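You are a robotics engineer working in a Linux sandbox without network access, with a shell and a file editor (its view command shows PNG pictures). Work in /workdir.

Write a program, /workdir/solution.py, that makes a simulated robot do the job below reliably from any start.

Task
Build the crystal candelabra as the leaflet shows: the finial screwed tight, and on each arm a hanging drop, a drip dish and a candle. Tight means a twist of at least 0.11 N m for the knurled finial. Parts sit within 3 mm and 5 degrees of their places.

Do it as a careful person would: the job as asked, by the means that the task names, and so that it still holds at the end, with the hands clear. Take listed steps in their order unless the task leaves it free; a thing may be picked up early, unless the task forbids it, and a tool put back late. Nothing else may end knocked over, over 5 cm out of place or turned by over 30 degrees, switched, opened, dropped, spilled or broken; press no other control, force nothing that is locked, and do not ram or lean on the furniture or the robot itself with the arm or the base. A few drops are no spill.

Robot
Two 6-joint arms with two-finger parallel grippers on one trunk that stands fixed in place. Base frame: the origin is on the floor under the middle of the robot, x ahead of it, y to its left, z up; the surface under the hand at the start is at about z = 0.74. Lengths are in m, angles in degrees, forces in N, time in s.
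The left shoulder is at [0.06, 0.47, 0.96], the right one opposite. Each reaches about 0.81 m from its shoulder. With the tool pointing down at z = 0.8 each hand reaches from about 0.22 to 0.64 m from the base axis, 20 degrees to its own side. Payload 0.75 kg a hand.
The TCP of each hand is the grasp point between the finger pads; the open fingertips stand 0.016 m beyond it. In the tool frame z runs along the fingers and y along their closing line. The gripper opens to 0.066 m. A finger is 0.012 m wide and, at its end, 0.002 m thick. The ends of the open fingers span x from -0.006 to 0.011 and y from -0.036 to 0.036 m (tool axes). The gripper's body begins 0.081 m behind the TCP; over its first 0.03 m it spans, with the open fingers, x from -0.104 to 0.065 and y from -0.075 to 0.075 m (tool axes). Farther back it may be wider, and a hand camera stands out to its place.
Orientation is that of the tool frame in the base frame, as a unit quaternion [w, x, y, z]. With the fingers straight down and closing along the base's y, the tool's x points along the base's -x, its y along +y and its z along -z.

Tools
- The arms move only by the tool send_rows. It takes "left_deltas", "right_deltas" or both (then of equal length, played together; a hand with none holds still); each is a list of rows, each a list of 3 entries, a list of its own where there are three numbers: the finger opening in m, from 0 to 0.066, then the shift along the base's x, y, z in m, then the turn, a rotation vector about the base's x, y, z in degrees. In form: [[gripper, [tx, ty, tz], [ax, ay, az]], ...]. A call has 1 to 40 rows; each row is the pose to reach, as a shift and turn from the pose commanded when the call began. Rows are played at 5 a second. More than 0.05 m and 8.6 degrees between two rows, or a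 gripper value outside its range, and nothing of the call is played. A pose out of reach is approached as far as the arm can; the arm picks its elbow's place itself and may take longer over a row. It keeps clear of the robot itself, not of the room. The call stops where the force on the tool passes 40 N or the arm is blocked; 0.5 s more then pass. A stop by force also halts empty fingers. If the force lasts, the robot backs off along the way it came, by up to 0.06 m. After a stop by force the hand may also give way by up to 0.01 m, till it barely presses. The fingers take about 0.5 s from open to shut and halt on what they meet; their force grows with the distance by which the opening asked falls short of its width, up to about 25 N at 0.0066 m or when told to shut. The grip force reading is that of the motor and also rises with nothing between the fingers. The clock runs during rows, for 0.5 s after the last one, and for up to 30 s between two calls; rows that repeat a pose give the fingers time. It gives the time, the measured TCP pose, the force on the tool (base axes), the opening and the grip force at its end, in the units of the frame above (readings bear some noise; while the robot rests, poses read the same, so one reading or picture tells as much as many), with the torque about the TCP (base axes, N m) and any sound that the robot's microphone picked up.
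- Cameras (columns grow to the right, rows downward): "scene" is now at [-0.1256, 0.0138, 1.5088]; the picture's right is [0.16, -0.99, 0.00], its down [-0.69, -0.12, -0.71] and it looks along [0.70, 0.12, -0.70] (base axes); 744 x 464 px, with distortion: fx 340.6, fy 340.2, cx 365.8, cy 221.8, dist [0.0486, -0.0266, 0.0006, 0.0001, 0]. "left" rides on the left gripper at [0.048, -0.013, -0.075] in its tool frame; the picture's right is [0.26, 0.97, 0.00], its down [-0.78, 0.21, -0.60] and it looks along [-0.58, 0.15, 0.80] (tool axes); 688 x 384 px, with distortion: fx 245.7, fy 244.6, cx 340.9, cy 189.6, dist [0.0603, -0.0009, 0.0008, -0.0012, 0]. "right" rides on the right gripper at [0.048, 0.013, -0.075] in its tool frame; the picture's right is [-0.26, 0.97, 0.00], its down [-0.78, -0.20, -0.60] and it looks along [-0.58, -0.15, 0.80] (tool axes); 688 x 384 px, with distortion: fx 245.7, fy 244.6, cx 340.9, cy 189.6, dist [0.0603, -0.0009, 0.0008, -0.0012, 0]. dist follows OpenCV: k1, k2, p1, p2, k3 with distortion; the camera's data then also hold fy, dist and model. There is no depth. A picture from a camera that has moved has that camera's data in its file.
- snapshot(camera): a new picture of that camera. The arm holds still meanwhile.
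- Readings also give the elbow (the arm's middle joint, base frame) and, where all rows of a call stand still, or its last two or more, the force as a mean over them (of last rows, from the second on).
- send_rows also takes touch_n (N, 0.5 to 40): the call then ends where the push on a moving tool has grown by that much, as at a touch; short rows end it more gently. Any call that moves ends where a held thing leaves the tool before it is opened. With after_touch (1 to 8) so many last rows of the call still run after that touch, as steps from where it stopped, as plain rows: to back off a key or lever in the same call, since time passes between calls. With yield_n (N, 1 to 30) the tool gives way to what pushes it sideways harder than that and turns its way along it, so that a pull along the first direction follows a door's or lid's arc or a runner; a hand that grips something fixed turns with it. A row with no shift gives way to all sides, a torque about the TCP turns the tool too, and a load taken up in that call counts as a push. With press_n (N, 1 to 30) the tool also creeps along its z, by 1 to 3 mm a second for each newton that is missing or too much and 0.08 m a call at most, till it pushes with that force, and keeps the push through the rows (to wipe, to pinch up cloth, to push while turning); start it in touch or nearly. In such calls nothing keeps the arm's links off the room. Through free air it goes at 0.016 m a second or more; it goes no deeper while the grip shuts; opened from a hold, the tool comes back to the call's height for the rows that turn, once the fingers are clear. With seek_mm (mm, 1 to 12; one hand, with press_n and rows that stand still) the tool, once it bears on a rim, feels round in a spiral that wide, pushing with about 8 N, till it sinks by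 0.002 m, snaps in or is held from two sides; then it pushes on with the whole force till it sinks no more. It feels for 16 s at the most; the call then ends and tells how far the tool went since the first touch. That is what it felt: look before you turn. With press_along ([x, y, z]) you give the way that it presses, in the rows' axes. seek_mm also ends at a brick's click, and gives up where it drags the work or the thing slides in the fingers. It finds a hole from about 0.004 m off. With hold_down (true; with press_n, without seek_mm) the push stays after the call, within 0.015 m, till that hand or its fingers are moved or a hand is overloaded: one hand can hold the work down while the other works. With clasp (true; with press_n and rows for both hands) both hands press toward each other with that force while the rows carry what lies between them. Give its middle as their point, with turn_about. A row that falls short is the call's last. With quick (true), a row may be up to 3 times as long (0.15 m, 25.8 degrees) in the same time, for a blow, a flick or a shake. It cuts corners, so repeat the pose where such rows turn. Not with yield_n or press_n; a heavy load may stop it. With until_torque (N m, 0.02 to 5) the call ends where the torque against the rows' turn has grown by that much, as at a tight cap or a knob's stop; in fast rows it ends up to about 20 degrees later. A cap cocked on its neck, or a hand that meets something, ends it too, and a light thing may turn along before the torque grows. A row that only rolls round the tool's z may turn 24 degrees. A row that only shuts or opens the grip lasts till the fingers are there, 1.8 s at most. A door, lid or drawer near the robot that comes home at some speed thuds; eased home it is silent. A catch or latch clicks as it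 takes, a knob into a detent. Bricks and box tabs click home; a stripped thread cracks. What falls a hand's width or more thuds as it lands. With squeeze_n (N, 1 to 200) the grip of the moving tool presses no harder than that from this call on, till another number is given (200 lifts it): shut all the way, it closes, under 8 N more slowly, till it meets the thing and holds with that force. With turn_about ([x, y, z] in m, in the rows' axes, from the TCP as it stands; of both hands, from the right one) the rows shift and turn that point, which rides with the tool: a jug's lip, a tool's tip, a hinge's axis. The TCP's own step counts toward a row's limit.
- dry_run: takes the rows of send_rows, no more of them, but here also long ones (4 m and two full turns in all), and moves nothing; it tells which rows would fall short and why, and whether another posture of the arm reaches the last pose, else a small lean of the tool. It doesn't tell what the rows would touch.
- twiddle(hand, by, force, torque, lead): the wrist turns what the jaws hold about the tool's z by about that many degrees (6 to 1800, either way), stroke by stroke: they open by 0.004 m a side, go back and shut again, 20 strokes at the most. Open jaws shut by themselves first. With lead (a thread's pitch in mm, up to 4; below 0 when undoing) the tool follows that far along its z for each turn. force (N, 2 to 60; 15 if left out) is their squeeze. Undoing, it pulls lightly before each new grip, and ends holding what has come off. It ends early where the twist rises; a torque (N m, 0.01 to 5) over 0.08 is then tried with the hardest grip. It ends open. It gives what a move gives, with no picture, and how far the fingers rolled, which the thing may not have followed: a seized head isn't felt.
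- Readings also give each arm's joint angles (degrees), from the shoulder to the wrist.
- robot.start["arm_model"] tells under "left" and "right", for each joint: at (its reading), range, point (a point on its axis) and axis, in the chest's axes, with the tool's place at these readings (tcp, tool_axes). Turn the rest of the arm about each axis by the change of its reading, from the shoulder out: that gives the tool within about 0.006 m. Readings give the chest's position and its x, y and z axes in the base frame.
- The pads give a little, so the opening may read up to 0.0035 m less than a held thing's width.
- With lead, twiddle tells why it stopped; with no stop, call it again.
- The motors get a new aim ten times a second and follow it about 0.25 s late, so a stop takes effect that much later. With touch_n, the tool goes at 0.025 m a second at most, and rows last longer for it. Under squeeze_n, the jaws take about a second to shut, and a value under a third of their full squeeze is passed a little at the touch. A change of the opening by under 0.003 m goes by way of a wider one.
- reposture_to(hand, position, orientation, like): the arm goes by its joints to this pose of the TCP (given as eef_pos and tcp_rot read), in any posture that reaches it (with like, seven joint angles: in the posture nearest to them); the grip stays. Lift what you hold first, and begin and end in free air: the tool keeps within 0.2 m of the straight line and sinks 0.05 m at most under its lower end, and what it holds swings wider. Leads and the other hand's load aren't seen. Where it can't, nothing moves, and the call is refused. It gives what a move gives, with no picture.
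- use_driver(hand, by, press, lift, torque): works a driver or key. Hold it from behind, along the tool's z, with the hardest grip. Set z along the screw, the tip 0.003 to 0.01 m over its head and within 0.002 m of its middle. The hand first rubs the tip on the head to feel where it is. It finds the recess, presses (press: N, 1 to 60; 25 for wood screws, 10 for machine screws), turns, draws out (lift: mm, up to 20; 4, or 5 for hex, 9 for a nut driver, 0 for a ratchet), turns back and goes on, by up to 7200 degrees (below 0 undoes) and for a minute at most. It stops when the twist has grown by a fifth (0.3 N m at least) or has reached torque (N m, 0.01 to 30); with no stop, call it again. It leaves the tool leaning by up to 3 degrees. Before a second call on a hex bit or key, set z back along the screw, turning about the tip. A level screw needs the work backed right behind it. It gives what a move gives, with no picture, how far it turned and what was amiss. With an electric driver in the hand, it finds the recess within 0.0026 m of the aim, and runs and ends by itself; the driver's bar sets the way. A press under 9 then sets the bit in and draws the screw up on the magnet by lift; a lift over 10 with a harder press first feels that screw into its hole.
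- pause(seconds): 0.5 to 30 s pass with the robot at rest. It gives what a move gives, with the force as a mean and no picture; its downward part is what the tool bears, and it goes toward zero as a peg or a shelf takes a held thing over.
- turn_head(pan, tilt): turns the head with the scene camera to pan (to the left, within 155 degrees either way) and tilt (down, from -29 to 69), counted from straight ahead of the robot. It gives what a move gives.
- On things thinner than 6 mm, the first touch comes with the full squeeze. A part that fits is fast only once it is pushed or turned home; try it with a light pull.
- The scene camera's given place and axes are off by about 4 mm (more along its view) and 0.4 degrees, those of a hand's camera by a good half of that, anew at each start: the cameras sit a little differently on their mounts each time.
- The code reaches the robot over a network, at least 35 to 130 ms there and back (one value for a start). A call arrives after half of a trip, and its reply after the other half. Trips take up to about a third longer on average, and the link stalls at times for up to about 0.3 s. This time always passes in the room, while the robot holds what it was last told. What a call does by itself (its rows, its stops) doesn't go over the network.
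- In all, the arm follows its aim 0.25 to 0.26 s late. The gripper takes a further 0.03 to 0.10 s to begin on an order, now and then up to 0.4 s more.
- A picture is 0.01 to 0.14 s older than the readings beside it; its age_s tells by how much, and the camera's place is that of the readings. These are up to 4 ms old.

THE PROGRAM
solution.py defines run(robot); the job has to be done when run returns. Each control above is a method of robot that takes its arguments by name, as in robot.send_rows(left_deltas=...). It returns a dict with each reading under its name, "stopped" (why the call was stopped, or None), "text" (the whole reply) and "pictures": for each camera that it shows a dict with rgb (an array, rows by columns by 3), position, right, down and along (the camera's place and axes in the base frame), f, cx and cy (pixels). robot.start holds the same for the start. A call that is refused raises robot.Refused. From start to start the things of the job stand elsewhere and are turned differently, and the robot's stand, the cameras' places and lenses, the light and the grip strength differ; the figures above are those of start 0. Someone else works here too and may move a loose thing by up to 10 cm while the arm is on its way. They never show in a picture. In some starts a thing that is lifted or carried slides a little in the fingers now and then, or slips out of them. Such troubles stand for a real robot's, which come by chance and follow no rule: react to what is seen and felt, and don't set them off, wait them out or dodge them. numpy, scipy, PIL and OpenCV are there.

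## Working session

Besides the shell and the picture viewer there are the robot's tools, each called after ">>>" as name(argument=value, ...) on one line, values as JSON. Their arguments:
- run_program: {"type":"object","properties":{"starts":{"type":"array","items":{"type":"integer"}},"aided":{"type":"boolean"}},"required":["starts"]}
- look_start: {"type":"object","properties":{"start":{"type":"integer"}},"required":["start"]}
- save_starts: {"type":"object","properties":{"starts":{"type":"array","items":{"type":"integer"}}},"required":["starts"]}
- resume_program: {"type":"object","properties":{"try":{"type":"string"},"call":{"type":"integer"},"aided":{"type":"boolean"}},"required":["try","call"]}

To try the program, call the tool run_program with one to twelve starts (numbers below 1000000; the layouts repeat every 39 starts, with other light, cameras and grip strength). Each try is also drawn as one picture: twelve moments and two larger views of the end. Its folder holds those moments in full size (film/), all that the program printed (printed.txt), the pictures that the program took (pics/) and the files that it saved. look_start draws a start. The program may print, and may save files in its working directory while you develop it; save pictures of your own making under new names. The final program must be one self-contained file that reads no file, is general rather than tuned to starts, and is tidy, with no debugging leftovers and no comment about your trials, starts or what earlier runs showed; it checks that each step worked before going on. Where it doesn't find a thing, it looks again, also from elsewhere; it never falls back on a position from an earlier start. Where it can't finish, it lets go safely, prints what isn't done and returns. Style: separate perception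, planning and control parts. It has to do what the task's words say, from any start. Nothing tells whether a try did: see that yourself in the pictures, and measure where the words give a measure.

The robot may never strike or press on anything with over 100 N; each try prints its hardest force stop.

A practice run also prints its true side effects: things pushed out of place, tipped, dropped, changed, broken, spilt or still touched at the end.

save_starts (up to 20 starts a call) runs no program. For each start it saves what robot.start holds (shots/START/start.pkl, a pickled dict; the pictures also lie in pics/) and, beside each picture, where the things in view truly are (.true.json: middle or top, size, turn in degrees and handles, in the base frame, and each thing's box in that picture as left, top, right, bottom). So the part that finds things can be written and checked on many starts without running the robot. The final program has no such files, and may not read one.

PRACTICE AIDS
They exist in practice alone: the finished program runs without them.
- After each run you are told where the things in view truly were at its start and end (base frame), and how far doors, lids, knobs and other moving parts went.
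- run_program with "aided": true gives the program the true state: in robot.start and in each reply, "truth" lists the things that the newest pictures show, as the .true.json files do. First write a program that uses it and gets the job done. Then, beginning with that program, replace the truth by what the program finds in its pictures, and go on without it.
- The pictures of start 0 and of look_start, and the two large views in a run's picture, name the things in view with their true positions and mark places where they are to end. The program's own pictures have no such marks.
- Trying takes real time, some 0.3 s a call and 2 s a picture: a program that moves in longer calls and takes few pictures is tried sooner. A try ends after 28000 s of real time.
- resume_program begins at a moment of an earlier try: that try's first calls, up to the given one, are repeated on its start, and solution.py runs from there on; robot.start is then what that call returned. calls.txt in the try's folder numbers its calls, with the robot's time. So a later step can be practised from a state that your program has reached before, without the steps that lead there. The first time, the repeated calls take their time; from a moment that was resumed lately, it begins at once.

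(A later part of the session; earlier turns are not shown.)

>>> run_program(starts=[1016,1018,1027,1030,1040,1047,1051,1052,1026,1029,1023,1028], aided=false)

```text
start 1016: the program ran to its end; ended at 1725 s after 687 calls; force stops 0; side effects: none; picture: runs/026_start1016/film.png
truly, at the start (base frame, m): candelabra stand middle [0.366, 0.2, 0.857], turned -113.0 degrees; scroll arm middle [0.293, 0.43, 0.804], turned -85.0 degrees; crystal drop middle [0.282, -0.012, 0.794], turned -88.0 degrees; pink drip dish middle [0.536, 0.242, 0.747], turned -108.0 degrees; cream candle middle [0.492, -0.002, 0.815], turned -88.0 degrees; scroll arm middle [0.393, 0.439, 0.804], turned -85.0 degrees; crystal drop middle [0.287, -0.091, 0.794], turned -88.0 degrees; pink drip dish middle [0.451, -0.265, 0.747], turned 177.0 degrees; cream candle middle [0.496, -0.082, 0.815], turned -88.0 degrees; scroll arm middle [0.492, 0.449, 0.804], turned -85.0 degrees; crystal drop middle [0.29, -0.171, 0.794], turned -88.0 degrees; pink drip dish middle [0.574, -0.147, 0.755], turned -23.0 degrees; cream candle middle [0.499, -0.162, 0.815], turned -88.0 degrees; pink glass column middle [0.472, 0.668, 0.792], turned -175.0 degrees; knurled finial middle [0.347, 0.713, 0.765], turned 72.0 degrees; candle board middle [0.396, -0.086, 0.764], turned -88.0 degrees
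truly, at the end (base frame, m): candelabra stand middle [0.366, 0.2, 0.857], turned -113.0 degrees; scroll arm middle [0.292, 0.144, 0.875], turned -143.0 degrees; crystal drop middle [0.347, 0.348, 0.847], turned -142.0 degrees; pink drip dish middle [0.28, 0.135, 0.896], turned -163.0 degrees; cream candle middle [0.468, 0.157, 0.953], turned -117.0 degrees; scroll arm middle [0.452, 0.164, 0.875], turned -23.0 degrees; crystal drop middle [0.504, 0.143, 0.846], turned -45.0 degrees; pink drip dish middle [0.353, 0.307, 0.896], turned 84.0 degrees; cream candle middle [0.278, 0.133, 0.953], turned -4.0 degrees; scroll arm middle [0.355, 0.292, 0.875], turned 97.0 degrees; crystal drop middle [0.247, 0.11, 0.846], turned -27.0 degrees; pink drip dish middle [0.466, 0.158, 0.896], turned 101.0 degrees; cream candle middle [0.352, 0.309, 0.953], turned -173.0 degrees; pink glass column middle [0.366, 0.2, 0.91], turned -119.0 degrees; knurled finial middle [0.366, 0.2, 0.988], turned 54.0 degrees; chutney middle [0.31, -0.62, 0.771], turned -103.0 degrees
The candelabra is built.

start 1018: the program ran to its end; ended at 1782 s after 718 calls; force stops 0; side effects: none; picture: runs/026_start1018/film.png
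truly, at the start (base frame, m): candelabra stand middle [0.486, 0.093, 0.857], turned 103.0 degrees; scroll arm middle [0.371, 0.404, 0.77], turned -118.0 degrees; crystal drop middle [0.301, -0.184, 0.794], turned -90.0 degrees; pink drip dish middle [0.412, -0.054, 0.747], turned -165.0 degrees; cream candle middle [0.511, -0.183, 0.815], turned -90.0 degrees; scroll arm middle [0.418, 0.33, 0.804], turned -92.0 degrees; crystal drop middle [0.302, -0.264, 0.794], turned -90.0 degrees; pink drip dish middle [0.404, -0.188, 0.761], turned -173.0 degrees; cream candle middle [0.511, -0.263, 0.815], turned -90.0 degrees; scroll arm middle [0.518, 0.327, 0.804], turned -92.0 degrees; crystal drop middle [0.302, -0.344, 0.794], turned -90.0 degrees; pink drip dish middle [0.354, -0.432, 0.747], turned -180.0 degrees; cream candle middle [0.511, -0.343, 0.815], turned -90.0 degrees; pink glass column middle [0.324, 0.54, 0.792], turned 14.0 degrees; knurled finial middle [0.571, 0.469, 0.779], turned -35.0 degrees; candle board middle [0.411, -0.263, 0.764], turned -90.0 degrees
truly, at the end (base frame, m): candelabra stand middle [0.38, 0.069, 0.857], turned 104.0 degrees; scroll arm middle [0.444, 0.002, 0.875], turned -46.0 degrees; crystal drop middle [0.235, 0.033, 0.846], turned 57.0 degrees; pink drip dish middle [0.411, 0.173, 0.896], turned -82.0 degrees; cream candle middle [0.274, 0.042, 0.953], turned 52.0 degrees; scroll arm middle [0.291, 0.047, 0.875], turned -166.0 degrees; crystal drop middle [0.484, -0.038, 0.847], turned -114.0 degrees; pink drip dish middle [0.455, -0.01, 0.896], turned -22.0 degrees; cream candle middle [0.455, -0.012, 0.953], turned -53.0 degrees; scroll arm middle [0.406, 0.158, 0.875], turned 74.0 degrees; crystal drop middle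 [0.422, 0.212, 0.847], turned 96.0 degrees; pink drip dish middle [0.275, 0.043, 0.896], turned 107.0 degrees; cream candle middle [0.411, 0.175, 0.953], turned -180.0 degrees; pink glass column middle [0.38, 0.069, 0.91], turned 135.0 degrees; knurled finial middle [0.38, 0.069, 0.988], turned 125.0 degrees; arm board middle [0.42, 0.368, 0.764], turned -92.0 degrees
The candelabra is built.

start 1027: the program ran to its end; ended at 1817 s after 750 calls; force stops 1, the hardest at 40 N; side effects: none; picture: runs/026_start1027/film.png
truly, at the start (base frame, m): candelabra stand middle [0.395, 0.046, 0.857], turned 119.0 degrees; scroll arm middle [0.338, 0.321, 0.804], turned -92.0 degrees; crystal drop middle [0.325, -0.225, 0.794], turned -90.0 degrees; pink drip dish middle [0.536, -0.147, 0.747], turned 11.0 degrees; cream candle middle [0.535, -0.225, 0.815], turned -90.0 degrees; scroll arm middle [0.438, 0.318, 0.804], turned -92.0 degrees; crystal drop middle [0.326, -0.305, 0.794], turned -90.0 degrees; pink drip dish middle [0.323, -0.118, 0.747], turned 45.0 degrees; cream candle middle [0.535, -0.305, 0.815], turned -90.0 degrees; scroll arm middle [0.538, 0.315, 0.804], turned -92.0 degrees; crystal drop middle [0.326, -0.385, 0.794], turned -90.0 degrees; pink drip dish middle [0.381, -0.478, 0.747], turned -170.0 degrees; cream candle middle [0.535, -0.385, 0.815], turned -90.0 degrees; pink glass column middle [0.444, 0.434, 0.806], turned -78.0 degrees; knurled finial middle [0.373, 0.514, 0.765], turned 29.0 degrees; candle board middle [0.435, -0.305, 0.764], turned -90.0 degrees
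truly, at the end (base frame, m): candelabra stand middle [0.359, 0.061, 0.857], turned 134.0 degrees; scroll arm middle [0.448, 0.035, 0.875], turned -16.0 degrees; crystal drop middle [0.251, -0.044, 0.846], turned 89.0 degrees; pink drip dish middle [0.463, 0.031, 0.896], turned 134.0 degrees; cream candle middle [0.28, -0.017, 0.953], turned 45.0 degrees; scroll arm middle [0.335, 0.15, 0.876], turned 104.0 degrees; crystal drop middle [0.321, 0.205, 0.847], turned 33.0 degrees; pink drip dish middle [0.282, -0.016, 0.896], turned 135.0 degrees; cream candle middle [0.465, 0.03, 0.953], turned -3.0 degrees; scroll arm middle [0.293, -0.004, 0.875], turned -136.0 degrees; crystal drop middle [0.502, 0.019, 0.846], turned -109.0 degrees; pink drip dish middle [0.331, 0.165, 0.896], turned 0.0 degrees; cream candle middle [0.329, 0.166, 0.953], turned -84.0 degrees; pink glass column middle [0.359, 0.061, 0.91], turned -54.0 degrees; knurled finial middle [0.359, 0.061, 0.988], turned 78.0 degrees; arm board middle [0.44, 0.354, 0.764], turned -92.0 degrees
Trying again, as the right arm stopped: stopped in row 17 (right hand): the force on the tool passed its limit at 40 N (the readings are from after the stop); the commanded pose is now the measured one.
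Trying again, as the stand is no longer where it was.
Trying again, as the left arm stopped: stopped in row 11 (left hand): the held thing left the tool; the commanded pose is now the measured one.
Trying again, as the arm has left the fingers.
The candelabra is built.

start 1030: the program ran to its end; ended at 2066 s after 863 calls; force stops 0; side effects: none; picture: runs/026_start1030/film.png
truly, at the start (base frame, m): candelabra stand middle [0.579, 0.15, 0.857], turned 171.0 degrees; scroll arm middle [0.381, 0.383, 0.804], turned -86.0 degrees; crystal drop middle [0.349, -0.03, 0.794], turned -88.0 degrees; pink drip dish middle [0.4, 0.211, 0.747], turned 11.0 degrees; cream candle middle [0.559, -0.022, 0.815], turned -88.0 degrees; scroll arm middle [0.465, 0.392, 0.775], turned -72.0 degrees; crystal drop middle [0.353, -0.109, 0.794], turned -88.0 degrees; pink drip dish middle [0.447, -0.332, 0.747], turned 157.0 degrees; cream candle middle [0.562, -0.102, 0.815], turned -88.0 degrees; scroll arm middle [0.526, 0.454, 0.77], turned 70.0 degrees; crystal drop middle [0.355, -0.189, 0.794], turned -88.0 degrees; pink drip dish middle [0.629, -0.176, 0.759], turned -179.0 degrees; cream candle middle [0.565, -0.182, 0.815], turned -88.0 degrees; pink glass column middle [0.405, 0.658, 0.792], turned 21.0 degrees; knurled finial middle [0.59, 0.555, 0.779], turned 107.0 degrees; chutney middle [0.41, -0.67, 0.771], turned -103.0 degrees
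truly, at the end (base frame, m): candelabra stand middle [0.42, 0.182, 0.857], turned 172.0 degrees; scroll arm middle [0.506, 0.217, 0.875], turned 22.0 degrees; crystal drop middle [0.558, 0.238, 0.847], turned 41.0 degrees; pink drip dish middle [0.521, 0.222, 0.896], turned -128.0 degrees; cream candle middle [0.522, 0.223, 0.953], turned -25.0 degrees; scroll arm middle [0.407, 0.09, 0.875], turned -98.0 degrees; crystal drop middle [0.399, 0.033, 0.846], turned -6.0 degrees; pink drip dish middle [0.405, 0.076, 0.896], turned -78.0 degrees; cream candle middle [0.333, 0.25, 0.953], turned 47.0 degrees; scroll arm middle [0.347, 0.239, 0.875], turned 142.0 degrees; crystal drop middle [0.3, 0.276, 0.846], turned -56.0 degrees; pink drip dish middle [0.336, 0.248, 0.896], turned 124.0 degrees; cream candle middle [0.405, 0.073, 0.953], turned 145.0 degrees; pink glass column middle [0.42, 0.182, 0.91], turned 40.0 degrees; knurled finial middle [0.42, 0.182, 0.988], turned -57.0 degrees; chutney middle [0.41, -0.67, 0.771], turned -103.0 degrees
Trying again, as the right arm stopped: stopped in row 12 (right hand): the held thing left the tool; the commanded pose is now the measured one.
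Trying again, as the drop has left the fingers.
Trying again, as the dish is no longer where it was.
The candelabra is built.

start 1040: the program ran to its end; ended at 1698 s after 708 calls; force stops 0; side effects: none; picture: runs/026_start1040/film.png
truly, at the start (base frame, m): candelabra stand middle [0.46, 0.022, 0.857], turned 71.0 degrees; scroll arm middle [0.332, 0.286, 0.804], turned -90.0 degrees; crystal drop middle [0.312, -0.217, 0.794], turned -92.0 degrees; pink drip dish middle [0.403, -0.485, 0.747], turned 170.0 degrees; cream candle middle [0.523, -0.224, 0.815], turned -92.0 degrees; scroll arm middle [0.432, 0.286, 0.804], turned -90.0 degrees; crystal drop middle [0.311, -0.297, 0.794], turned -92.0 degrees; pink drip dish middle [0.583, -0.451, 0.751], turned -117.0 degrees; cream candle middle [0.52, -0.304, 0.815], turned -92.0 degrees; scroll arm middle [0.532, 0.286, 0.804], turned -90.0 degrees; crystal drop middle [0.308, -0.377, 0.794], turned -92.0 degrees; pink drip dish middle [0.445, -0.325, 0.761], turned -95.0 degrees; cream candle middle [0.517, -0.384, 0.815], turned -92.0 degrees; pink glass column middle [0.448, 0.163, 0.792], turned 120.0 degrees; knurled finial middle [0.379, 0.188, 0.765], turned -175.0 degrees; candle board middle [0.42, -0.301, 0.764], turned -92.0 degrees
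truly, at the end (base frame, m): candelabra stand middle [0.373, 0.046, 0.857], turned 73.0 degrees; scroll arm middle [0.441, 0.109, 0.875], turned 43.0 degrees; crystal drop middle [0.406, -0.1, 0.846], turned 163.0 degrees; pink drip dish middle [0.453, 0.119, 0.896], turned -128.0 degrees; cream candle middle [0.267, 0.079, 0.953], turned 41.0 degrees; scroll arm middle [0.392, -0.044, 0.875], turned -77.0 degrees; crystal drop middle [0.23, 0.091, 0.846], turned -32.0 degrees; pink drip dish middle [0.396, -0.059, 0.896], turned -3.0 degrees; cream candle middle [0.395, -0.062, 0.953], turned -36.0 degrees; scroll arm middle [0.284, 0.074, 0.875], turned 163.0 degrees; crystal drop middle [0.483, 0.147, 0.847], turned 125.0 degrees; pink drip dish middle [0.27, 0.078, 0.896], turned -11.0 degrees; cream candle middle [0.453, 0.121, 0.953], turned 73.0 degrees; pink glass column middle [0.372, 0.046, 0.91], turned 129.0 degrees; knurled finial middle [0.373, 0.046, 0.988], turned 39.0 degrees; arm board middle [0.432, 0.322, 0.764], turned -90.0 degrees
Trying again, as the left arm stopped: stopped in row 11 (left hand): the held thing left the tool; the commanded pose is now the measured one.
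Trying again, as the arm has left the fingers.
Trying again, as the right arm stopped: stopped in row 11 (right hand): the held thing left the tool; the commanded pose is now the measured one.
Trying again, as the drop has left the fingers.
The candelabra is built.

start 1047: the program ran to its end; ended at 1655 s after 681 calls; force stops 0; side effects: none; picture: runs/026_start1047/film.png
truly, at the start (base frame, m): candelabra stand middle [0.427, 0.04, 0.857], turned -94.0 degrees; scroll arm middle [0.325, 0.335, 0.804], turned -96.0 degrees; crystal drop middle [0.306, -0.172, 0.794], turned -88.0 degrees; pink drip dish middle [0.581, -0.056, 0.747], turned 119.0 degrees; cream candle middle [0.516, -0.164, 0.815], turned -88.0 degrees; scroll arm middle [0.425, 0.325, 0.804], turned -96.0 degrees; crystal drop middle [0.309, -0.252, 0.794], turned -88.0 degrees; pink drip dish middle [0.303, -0.398, 0.751], turned -170.0 degrees; cream candle middle [0.519, -0.244, 0.815], turned -88.0 degrees; scroll arm middle [0.524, 0.315, 0.804], turned -96.0 degrees; crystal drop middle [0.312, -0.332, 0.794], turned -88.0 degrees; pink drip dish middle [0.586, -0.242, 0.758], turned -109.0 degrees; cream candle middle [0.521, -0.324, 0.815], turned -88.0 degrees; pink glass column middle [0.413, 0.188, 0.792], turned 124.0 degrees; knurled finial middle [0.557, 0.45, 0.779], turned -160.0 degrees; candle board middle [0.419, -0.248, 0.764], turned -88.0 degrees
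truly, at the end (base frame, m): candelabra stand middle [0.362, 0.075, 0.857], turned -93.0 degrees; scroll arm middle [0.319, 0.157, 0.876], turned 117.0 degrees; crystal drop middle [0.28, -0.052, 0.846], turned -169.0 degrees; pink drip dish middle [0.313, 0.171, 0.896], turned 156.0 degrees; cream candle middle [0.302, -0.018, 0.953], turned -28.0 degrees; scroll arm middle [0.455, 0.069, 0.875], turned -3.0 degrees; crystal drop middle [0.293, 0.207, 0.847], turned -170.0 degrees; pink drip dish middle [0.304, -0.015, 0.896], turned -60.0 degrees; cream candle middle [0.472, 0.068, 0.953], turned 13.0 degrees; scroll arm middle [0.312, -0.003, 0.875], turned -123.0 degrees; crystal drop middle [0.511, 0.066, 0.847], turned 149.0 degrees; pink drip dish middle [0.47, 0.068, 0.896], turned -58.0 degrees; cream candle middle [0.31, 0.171, 0.953], turned 23.0 degrees; pink glass column middle [0.362, 0.075, 0.91], turned 111.0 degrees; knurled finial middle [0.362, 0.075, 0.988], turned 40.0 degrees; arm board middle [0.429, 0.362, 0.764], turned -96.0 degrees
Trying again, as the right arm cannot reach along the line.
The candelabra is built.

start 1051: the program ran to its end; ended at 1646 s after 672 calls; force stops 0; side effects: none; picture: runs/026_start1051/film.png
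truly, at the start (base frame, m): candelabra stand middle [0.346, 0.052, 0.857], turned -93.0 degrees; scroll arm middle [0.293, 0.335, 0.804], turned -88.0 degrees; crystal drop middle [0.282, -0.142, 0.794], turned -92.0 degrees; pink drip dish middle [0.513, -0.005, 0.747], turned 92.0 degrees; cream candle middle [0.492, -0.15, 0.815], turned -92.0 degrees; scroll arm middle [0.418, 0.384, 0.769], turned -101.0 degrees; crystal drop middle [0.28, -0.222, 0.794], turned -92.0 degrees; pink drip dish middle [0.365, -0.43, 0.747], turned 113.0 degrees; cream candle middle [0.489, -0.23, 0.815], turned -92.0 degrees; scroll arm middle [0.493, 0.343, 0.804], turned -88.0 degrees; crystal drop middle [0.277, -0.302, 0.794], turned -92.0 degrees; pink drip dish middle [0.56, -0.295, 0.755], turned 64.0 degrees; cream candle middle [0.486, -0.31, 0.815], turned -92.0 degrees; pink glass column middle [0.396, 0.185, 0.792], turned 86.0 degrees; knurled finial middle [0.356, 0.467, 0.779], turned -142.0 degrees; arm board middle [0.392, 0.376, 0.764], turned -88.0 degrees
truly, at the end (base frame, m): candelabra stand middle [0.346, 0.052, 0.857], turned -94.0 degrees; scroll arm middle [0.438, 0.046, 0.875], turned -4.0 degrees; crystal drop middle [0.263, -0.072, 0.846], turned -134.0 degrees; pink drip dish middle [0.296, 0.147, 0.896], turned 55.0 degrees; cream candle middle [0.285, -0.04, 0.953], turned 24.0 degrees; scroll arm middle [0.295, -0.025, 0.875], turned -124.0 degrees; crystal drop middle [0.278, 0.188, 0.846], turned -116.0 degrees; pink drip dish middle [0.286, -0.038, 0.896], turned -43.0 degrees; cream candle middle [0.455, 0.044, 0.953], turned 0.0 degrees; scroll arm middle [0.304, 0.134, 0.876], turned 117.0 degrees; crystal drop middle [0.495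, 0.042, 0.847], turned 105.0 degrees; pink drip dish middle [0.453, 0.044, 0.896], turned 147.0 degrees; cream candle middle [0.294, 0.148, 0.953], turned 2.0 degrees; pink glass column middle [0.346, 0.052, 0.91], turned 67.0 degrees; knurled finial middle [0.346, 0.052, 0.988], turned 46.0 degrees; arm board middle [0.391, 0.376, 0.764], turned -88.0 degrees
The candelabra is built.

start 1052: the program ran to its end; ended at 1849 s after 747 calls; force stops 0; side effects: none; picture: runs/026_start1052/film.png
truly, at the start (base frame, m): candelabra stand middle [0.388, -0.033, 0.857], turned 177.0 degrees; scroll arm middle [0.348, 0.283, 0.804], turned -82.0 degrees; crystal drop middle [0.324, -0.175, 0.794], turned -90.0 degrees; pink drip dish middle [0.407, -0.261, 0.761], turned 119.0 degrees; cream candle middle [0.535, -0.175, 0.815], turned -90.0 degrees; scroll arm middle [0.432, 0.279, 0.793], turned 74.0 degrees; crystal drop middle [0.326, -0.255, 0.794], turned -90.0 degrees; pink drip dish middle [0.571, -0.118, 0.754], turned 100.0 degrees; cream candle middle [0.535, -0.255, 0.815], turned -90.0 degrees; scroll arm middle [0.546, 0.31, 0.804], turned -82.0 degrees; crystal drop middle [0.326, -0.335, 0.794], turned -90.0 degrees; pink drip dish middle [0.381, -0.411, 0.747], turned -52.0 degrees; cream candle middle [0.535, -0.335, 0.815], turned -90.0 degrees; pink glass column middle [0.393, 0.4, 0.806], turned -77.0 degrees; knurled finial middle [0.6, 0.327, 0.779], turned -138.0 degrees; candle board middle [0.435, -0.255, 0.764], turned -90.0 degrees
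truly, at the end (base frame, m): candelabra stand middle [0.358, 0.068, 0.857], turned 177.0 degrees; scroll arm middle [0.28, 0.118, 0.875], turned 147.0 degrees; crystal drop middle [0.353, -0.081, 0.846], turned 131.0 degrees; pink drip dish middle [0.268, 0.125, 0.896], turned 44.0 degrees; cream candle middle [0.457, 0.116, 0.953], turned 20.0 degrees; scroll arm middle [0.441, 0.11, 0.876], turned 27.0 degrees; crystal drop middle [0.233, 0.149, 0.847], turned -36.0 degrees; pink drip dish middle [0.455, 0.117, 0.896], turned 65.0 degrees; cream candle middle [0.353, -0.042, 0.953], turned -23.0 degrees; scroll arm middle [0.354, -0.024, 0.875], turned -93.0 degrees; crystal drop middle [0.491, 0.137, 0.847], turned 64.0 degrees; pink drip dish middle [0.354, -0.04, 0.896], turned -53.0 degrees; cream candle middle [0.265, 0.126, 0.953], turned 32.0 degrees; pink glass column middle [0.358, 0.069, 0.91], turned 27.0 degrees; knurled finial middle [0.358, 0.068, 0.988], turned -84.0 degrees; arm board middle [0.442, 0.333, 0.764], turned -83.0 degrees
Trying again, as the dish is no longer where it was.
The candelabra is built.

start 1026: the program ran to its end; ended at 1816 s after 751 calls; force stops 0; side effects: none; picture: runs/026_start1026/film.png
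truly, at the start (base frame, m): candelabra stand middle [0.414, 0.074, 0.857], turned 62.0 degrees; scroll arm middle [0.331, 0.336, 0.774], turned -138.0 degrees; crystal drop middle [0.334, -0.163, 0.794], turned -92.0 degrees; pink drip dish middle [0.601, -0.375, 0.755], turned -12.0 degrees; cream candle middle [0.545, -0.169, 0.815], turned -92.0 degrees; scroll arm middle [0.457, 0.335, 0.804], turned -86.0 degrees; crystal drop middle [0.333, -0.243, 0.794], turned -92.0 degrees; pink drip dish middle [0.592, -0.044, 0.747], turned 173.0 degrees; cream candle middle [0.542, -0.249, 0.815], turned -92.0 degrees; scroll arm middle [0.648, 0.47, 0.756], turned -70.0 degrees; crystal drop middle [0.331, -0.323, 0.794], turned -92.0 degrees; pink drip dish middle [0.599, -0.292, 0.761], turned 77.0 degrees; cream candle middle [0.54, -0.329, 0.815], turned -92.0 degrees; pink glass column middle [0.543, 0.239, 0.792], turned -47.0 degrees; knurled finial middle [0.482, 0.541, 0.765], turned 179.0 degrees; candle board middle [0.442, -0.246, 0.764], turned -92.0 degrees
truly, at the end (base frame, m): candelabra stand middle [0.414, 0.074, 0.857], turned 62.0 degrees; scroll arm middle [0.492, 0.124, 0.876], turned 32.0 degrees; crystal drop middle [0.42, -0.076, 0.846], turned -39.0 degrees; pink drip dish middle [0.418, -0.034, 0.896], turned 161.0 degrees; cream candle middle [0.418, -0.036, 0.953], turned -58.0 degrees; scroll arm middle [0.332, 0.117, 0.875], turned 152.0 degrees; crystal drop middle [0.281, 0.143, 0.846], turned -153.0 degrees; pink drip dish middle [0.318, 0.123, 0.896], turned 162.0 degrees; cream candle middle [0.315, 0.123, 0.953], turned -111.0 degrees; scroll arm middle [0.417, -0.019, 0.875], turned -88.0 degrees; crystal drop middle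 [0.54, 0.154, 0.847], turned 74.0 degrees; pink drip dish middle [0.504, 0.132, 0.896], turned -154.0 degrees; cream candle middle [0.505, 0.135, 0.953], turned 106.0 degrees; pink glass column middle [0.413, 0.074, 0.91], turned -144.0 degrees; knurled finial middle [0.414, 0.074, 0.988], turned 14.0 degrees; arm board middle [0.454, 0.371, 0.764], turned -86.0 degrees
Trying again, as the left arm stopped: stopped in row 12 (left hand): the held thing left the tool; the commanded pose is now the measured one.
Trying again, as the arm has left the fingers.
The candelabra is built.

start 1029: the program ran to its end; ended at 1734 s after 704 calls; force stops 0; side effects: none; picture: runs/026_start1029/film.png
truly, at the start (base frame, m): candelabra stand middle [0.384, 0.122, 0.857], turned -11.0 degrees; scroll arm middle [0.367, 0.429, 0.768], turned -121.0 degrees; crystal drop middle [0.334, -0.167, 0.794], turned -90.0 degrees; pink drip dish middle [0.643, -0.281, 0.747], turned 159.0 degrees; cream candle middle [0.545, -0.166, 0.815], turned -90.0 degrees; scroll arm middle [0.415, 0.325, 0.804], turned -91.0 degrees; crystal drop middle [0.335, -0.247, 0.794], turned -90.0 degrees; pink drip dish middle [0.474, -0.076, 0.747], turned 82.0 degrees; cream candle middle [0.545, -0.246, 0.815], turned -90.0 degrees; scroll arm middle [0.512, 0.333, 0.776], turned -120.0 degrees; crystal drop middle [0.335, -0.327, 0.794], turned -90.0 degrees; pink drip dish middle [0.37, -0.405, 0.747], turned 112.0 degrees; cream candle middle [0.545, -0.326, 0.815], turned -90.0 degrees; pink glass column middle [0.524, 0.463, 0.806], turned 123.0 degrees; knurled finial middle [0.454, 0.527, 0.765], turned -118.0 degrees; candle board middle [0.445, -0.246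, 0.764], turned -90.0 degrees
truly, at the end (base frame, m): candelabra stand middle [0.384, 0.122, 0.857], turned -11.0 degrees; scroll arm middle [0.453, 0.06, 0.876], turned -41.0 degrees; crystal drop middle [0.243, 0.074, 0.846], turned -163.0 degrees; pink drip dish middle [0.405, 0.227, 0.896], turned -34.0 degrees; cream candle middle [0.28, 0.086, 0.953], turned 62.0 degrees; scroll arm middle [0.297, 0.092, 0.875], turned -161.0 degrees; crystal drop middle [0.497, 0.023, 0.847], turned 25.0 degrees; pink drip dish middle [0.282, 0.088, 0.896], turned 154.0 degrees; cream candle middle [0.466, 0.047, 0.953], turned -14.0 degrees; scroll arm middle [0.402, 0.213, 0.876], turned 79.0 degrees; crystal drop middle [0.414, 0.268, 0.847], turned -155.0 degrees; pink drip dish middle [0.464, 0.05, 0.896], turned -73.0 degrees; cream candle middle [0.405, 0.23, 0.953], turned 166.0 degrees; pink glass column middle [0.384, 0.122, 0.91], turned -137.0 degrees; knurled finial middle [0.384, 0.122, 0.988], turned 73.0 degrees; arm board middle [0.416, 0.362, 0.764], turned -91.0 degrees
The candelabra is built.

start 1023: the program ran to its end; ended at 1818 s after 748 calls; force stops 0; side effects: none; picture: runs/026_start1023/film.png
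truly, at the start (base frame, m): candelabra stand middle [0.507, 0.104, 0.857], turned -102.0 degrees; scroll arm middle [0.355, 0.326, 0.793], turned 115.0 degrees; crystal drop middle [0.325, -0.166, 0.794], turned -90.0 degrees; pink drip dish middle [0.306, 0.034, 0.747], turned 179.0 degrees; cream candle middle [0.535, -0.166, 0.815], turned -90.0 degrees; scroll arm middle [0.437, 0.33, 0.804], turned -90.0 degrees; crystal drop middle [0.326, -0.246, 0.794], turned -90.0 degrees; pink drip dish middle [0.567, -0.057, 0.747], turned -118.0 degrees; cream candle middle [0.535, -0.246, 0.815], turned -90.0 degrees; scroll arm middle [0.57, 0.342, 0.77], turned -123.0 degrees; crystal drop middle [0.326, -0.326, 0.794], turned -90.0 degrees; pink drip dish middle [0.448, -0.424, 0.747], turned -124.0 degrees; cream candle middle [0.535, -0.326, 0.815], turned -90.0 degrees; pink glass column middle [0.436, 0.544, 0.756], turned 10.0 degrees; knurled finial middle [0.513, 0.538, 0.765], turned -170.0 degrees; candle board middle [0.435, -0.246, 0.764], turned -90.0 degrees
truly, at the end (base frame, m): candelabra stand middle [0.402, 0.133, 0.857], turned -103.0 degrees; scroll arm middle [0.376, 0.221, 0.875], turned 107.0 degrees; crystal drop middle [0.299, 0.024, 0.846], turned -59.0 degrees; pink drip dish middle [0.372, 0.236, 0.896], turned 16.0 degrees; cream candle middle [0.326, 0.052, 0.953], turned 44.0 degrees; scroll arm middle [0.492, 0.111, 0.875], turned -13.0 degrees; crystal drop middle [0.359, 0.276, 0.847], turned 71.0 degrees; pink drip dish middle [0.506, 0.107, 0.896], turned -61.0 degrees; cream candle middle [0.37, 0.238, 0.953], turned -176.0 degrees; scroll arm middle [0.339, 0.065, 0.875], turned -133.0 degrees; crystal drop middle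 [0.547, 0.097, 0.847], turned -164.0 degrees; pink drip dish middle [0.328, 0.053, 0.896], turned 177.0 degrees; cream candle middle [0.509, 0.107, 0.953], turned -58.0 degrees; pink glass column middle [0.402, 0.133, 0.91], turned 16.0 degrees; knurled finial middle [0.402, 0.133, 0.988], turned -78.0 degrees; arm board middle [0.436, 0.367, 0.764], turned -90.0 degrees
The candelabra is built.

start 1028: the program ran to its end; ended at 1825 s after 729 calls; force stops 0; side effects: none; picture: runs/026_start1028/film.png
truly, at the start (base frame, m): candelabra stand middle [0.432, 0.096, 0.857], turned 69.0 degrees; scroll arm middle [0.375, 0.434, 0.804], turned -97.0 degrees; crystal drop middle [0.375, -0.125, 0.794], turned -90.0 degrees; pink drip dish middle [0.506, -0.387, 0.747], turned 63.0 degrees; cream candle middle [0.585, -0.125, 0.815], turned -90.0 degrees; scroll arm middle [0.474, 0.422, 0.804], turned -97.0 degrees; crystal drop middle [0.375, -0.205, 0.794], turned -90.0 degrees; pink drip dish middle [0.671, -0.24, 0.751], turned -69.0 degrees; cream candle middle [0.585, -0.205, 0.815], turned -90.0 degrees; scroll arm middle [0.564, 0.389, 0.77], turned 84.0 degrees; crystal drop middle [0.375, -0.285, 0.794], turned -90.0 degrees; pink drip dish middle [0.387, -0.357, 0.747], turned -78.0 degrees; cream candle middle [0.585, -0.285, 0.815], turned -90.0 degrees; pink glass column middle [0.677, 0.335, 0.763], turned -68.0 degrees; knurled finial middle [0.428, 0.46, 0.779], turned -8.0 degrees; candle board middle [0.485, -0.205, 0.764], turned -90.0 degrees
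truly, at the end (base frame, m): candelabra stand middle [0.432, 0.096, 0.857], turned 69.0 degrees; scroll arm middle [0.505, 0.154, 0.876], turned 38.0 degrees; crystal drop middle [0.455, -0.052, 0.846], turned -64.0 degrees; pink drip dish middle [0.448, -0.01, 0.896], turned 176.0 degrees; cream candle middle [0.52, 0.164, 0.953], turned -83.0 degrees; scroll arm middle [0.346, 0.13, 0.875], turned 159.0 degrees; crystal drop middle [0.55, 0.189, 0.847], turned 16.0 degrees; pink drip dish middle [0.518, 0.163, 0.896], turned -73.0 degrees; cream candle middle [0.449, -0.013, 0.953], turned -159.0 degrees; scroll arm middle [0.446, 0.005, 0.875], turned -81.0 degrees; crystal drop middle [0.292, 0.152, 0.846], turned -128.0 degrees; pink drip dish middle [0.332, 0.136, 0.896], turned -138.0 degrees; cream candle middle [0.329, 0.136, 0.953], turned 137.0 degrees; pink glass column middle [0.431, 0.097, 0.91], turned -105.0 degrees; knurled finial middle [0.432, 0.096, 0.988], turned 54.0 degrees; arm board middle [0.478, 0.459, 0.764], turned -97.0 degrees
The candelabra is built.
```

```bash
cd /workdir; ls runs/026_start1027 runs/026_start1027/film; grep -n -i "force\|stopp" runs/026_start1027/calls.txt | head; head -5 runs/026_start1027/calls.txt | cut -c1-250; ls runs/026_start1027/pics | head; ls runs/026_start1027/pics | wc -l
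```

```text
runs/026_start1027:
calls.txt
film
film.png
pics
printed.txt
solution.py

runs/026_start1027/film:
00_0s.png
01_41s.png
02_111s.png
03_165s.png
04_286s.png
05_406s.png
06_636s.png
07_861s.png
08_1068s.png
09_1261s.png
10_1558s.png
11_1817s.png
1 2.9 s send_rows
2 4.8 s reposture_to
3 7.2 s send_rows
4 9.0 s reposture_to
5 10.2 s turn_head
000_left.json
000_left.png
000_right.json
000_right.png
000_scene.json
000_scene.png
007_scene.json
007_scene.png
010_left.json
010_left.png
560
```

View /workdir/runs/026_start1027/film.png

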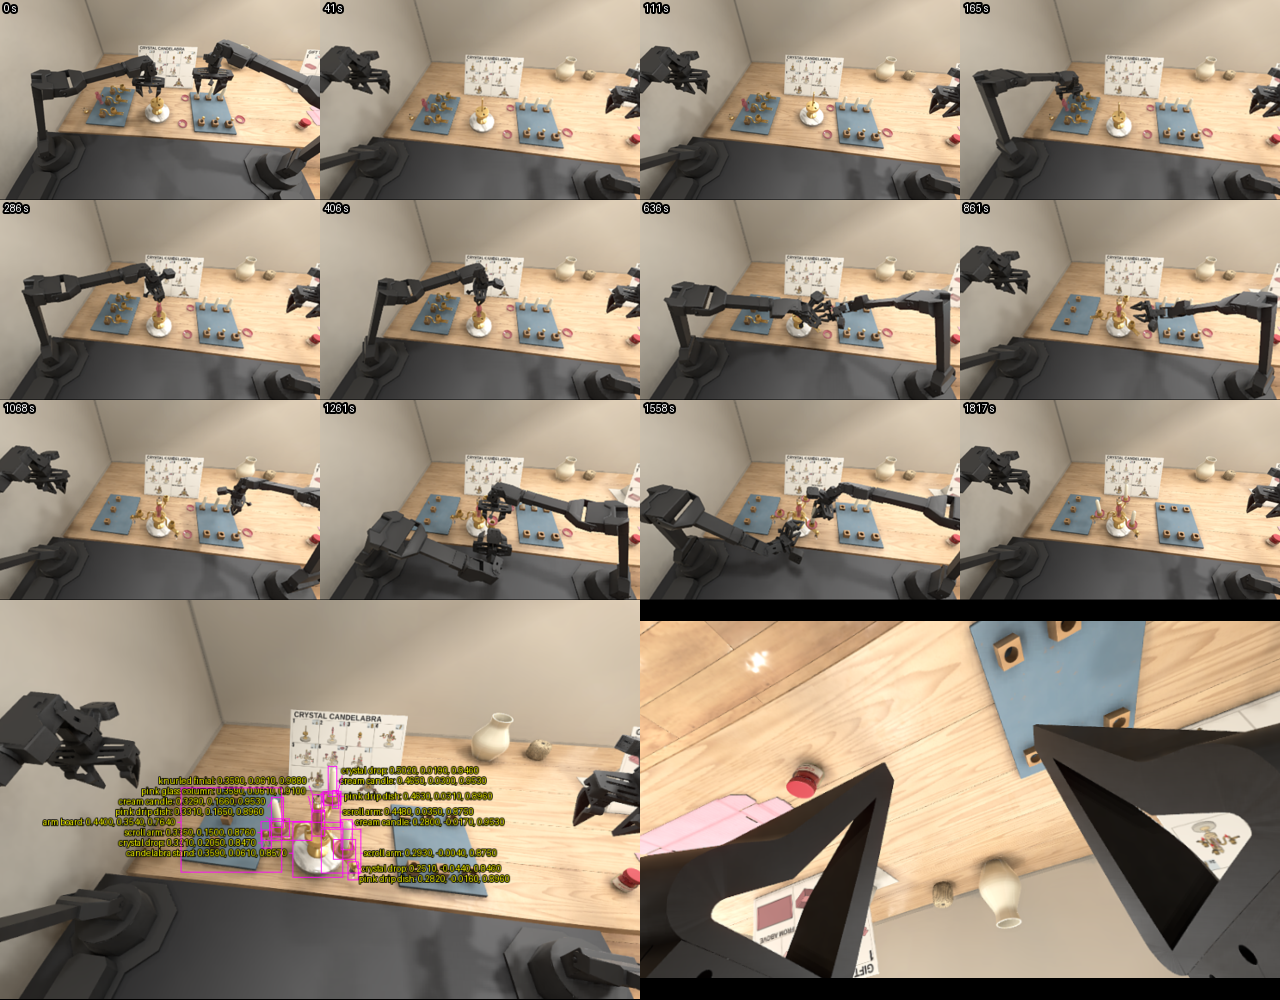

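```bash
cd /workdir && sed -n 1,70p runs/026_start1027/calls.txt | paste - - | column -t | cut -c1-150; ls runs/026_start1027/pics | grep png | head -40 | tr '\n' ' '; cat dev/mont.py
```

```text
000_left.png 000_right.png 000_scene.png 007_scene.png 010_left.png 013_left.png 015_left.png 019_left.png 023_right.png 026_right.png 028_right.png 032_right.png 040_left.png 044_scene.png 047_scene.png 050_left.png 052_left.png 071_scene.png 073_left.png 076_left.png 078_left.png 082_left.png 084_left.png 091_left.png 095_left.png 096_right.png 098_left.png 099_right.png 102_left.png 103_right.png 105_left.png 106_right.png 111_left.png 112_right.png 115_left.png 118_left.png 120_left.png 122_left.png 125_left.png 131_left.png import sys,cv2,numpy as np
def mont(ims,cols,out='/tmp/a.png',scale=1.0):
    ims=[cv2.resize(i,None,fx=scale,fy=scale,interpolation=cv2.INTER_AREA if scale<1 else cv2.INTER_CUBIC) for i in ims]
    h=max(i.shape[0] for i in ims); w=max(i.shape[1] for i in ims)
    rows=(len(ims)+cols-1)//cols
    M=np.zeros((rows*h,cols*w,3),np.uint8)
    for k,i in enumerate(ims): M[k//cols*h:k//cols*h+i.shape[0],k%cols*w:k%cols*w+i.shape[1]]=i
    cv2.imwrite(out,M)
if __name__=='__main__':
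    cols=int(sys.argv[1]); sc=float(sys.argv[2]); rot=sys.argv[3]=='r'
    ims=[]
    for f in sys.argv[4:]:
        i=cv2.imread(f)
        if rot and 'scene' not in f: i=i[::-1,::-1].copy()
        cv2.putText(i,f.split('/')[-1][:-4],(3,14),0,0.5,(0,255,0),1); ims.append(i)
    mont(ims,cols,scale=sc)bash: column: command not found
```

```bash
cd /workdir && sed -n 1,75p runs/026_start1027/calls.txt | paste - - - | cut -c1-150; cd runs/026_start1027/pics; python ../../../dev/mont.py 3 0.75 n 007_scene.png 010_left.png 013_left.png 015_left.png 019_left.png 023_right.png 026_right.png 028_right.png 032_right.png 040_left.png 044_scene.png 047_scene.png
```

```text
1 2.9 s send_rows	2 4.8 s reposture_to	3 7.2 s send_rows
4 9.0 s reposture_to	5 10.2 s turn_head	6 10.3 s snapshot
7 16.3 s send_rows	8 16.4 s snapshot	9 22.0 s send_rows
10 22.1 s snapshot	11 25.8 s send_rows	12 25.9 s snapshot
13 33.2 s send_rows	14 36.0 s send_rows	15 36.1 s snapshot
16 40.9 s send_rows	17 43.3 s send_rows	18 43.4 s snapshot
19 48.9 s send_rows	20 49.0 s snapshot	21 52.6 s send_rows
22 52.7 s snapshot	23 59.0 s send_rows	24 63.0 s send_rows
25 63.1 s snapshot	26 82.5 s send_rows	27 83.4 s reposture_to
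28 91.1 s send_rows	29 99.3 s send_rows	30 99.4 s snapshot
31 100.5 s send_rows	32 101.5 s send_rows	33 103.9 s send_rows
34 104.0 s snapshot	35 111.4 s send_rows	36 111.5 s snapshot
37 125.0 s send_rows	38 125.1 s snapshot	39 127.9 s send_rows
40 128.0 s snapshot	41 130.3 s send_rows	42 131.9 s send_rows
43 133.1 s send_rows	44 134.7 s send_rows	45 135.9 s send_rows
46 137.2 s send_rows	47 138.4 s send_rows	48 139.6 s send_rows
49 140.8 s send_rows	50 141.6 s send_rows	51 142.4 s send_rows
52 143.6 s send_rows	53 146.1 s send_rows	54 154.7 s send_rows
55 155.9 s send_rows	56 156.0 s snapshot	57 160.6 s send_rows
58 160.7 s snapshot	59 165.3 s send_rows	60 165.3 s snapshot
61 172.1 s send_rows	62 172.2 s snapshot	63 182.6 s send_rows
64 186.4 s send_rows	65 186.6 s snapshot	66 189.4 s send_rows
67 189.5 s snapshot	68 191.8 s send_rows	69 193.5 s send_rows
70 195.3 s send_rows	71 196.5 s send_rows	72 199.5 s send_rows
73 199.6 s snapshot	74 206.4 s send_rows	75 213.2 s send_rows
```

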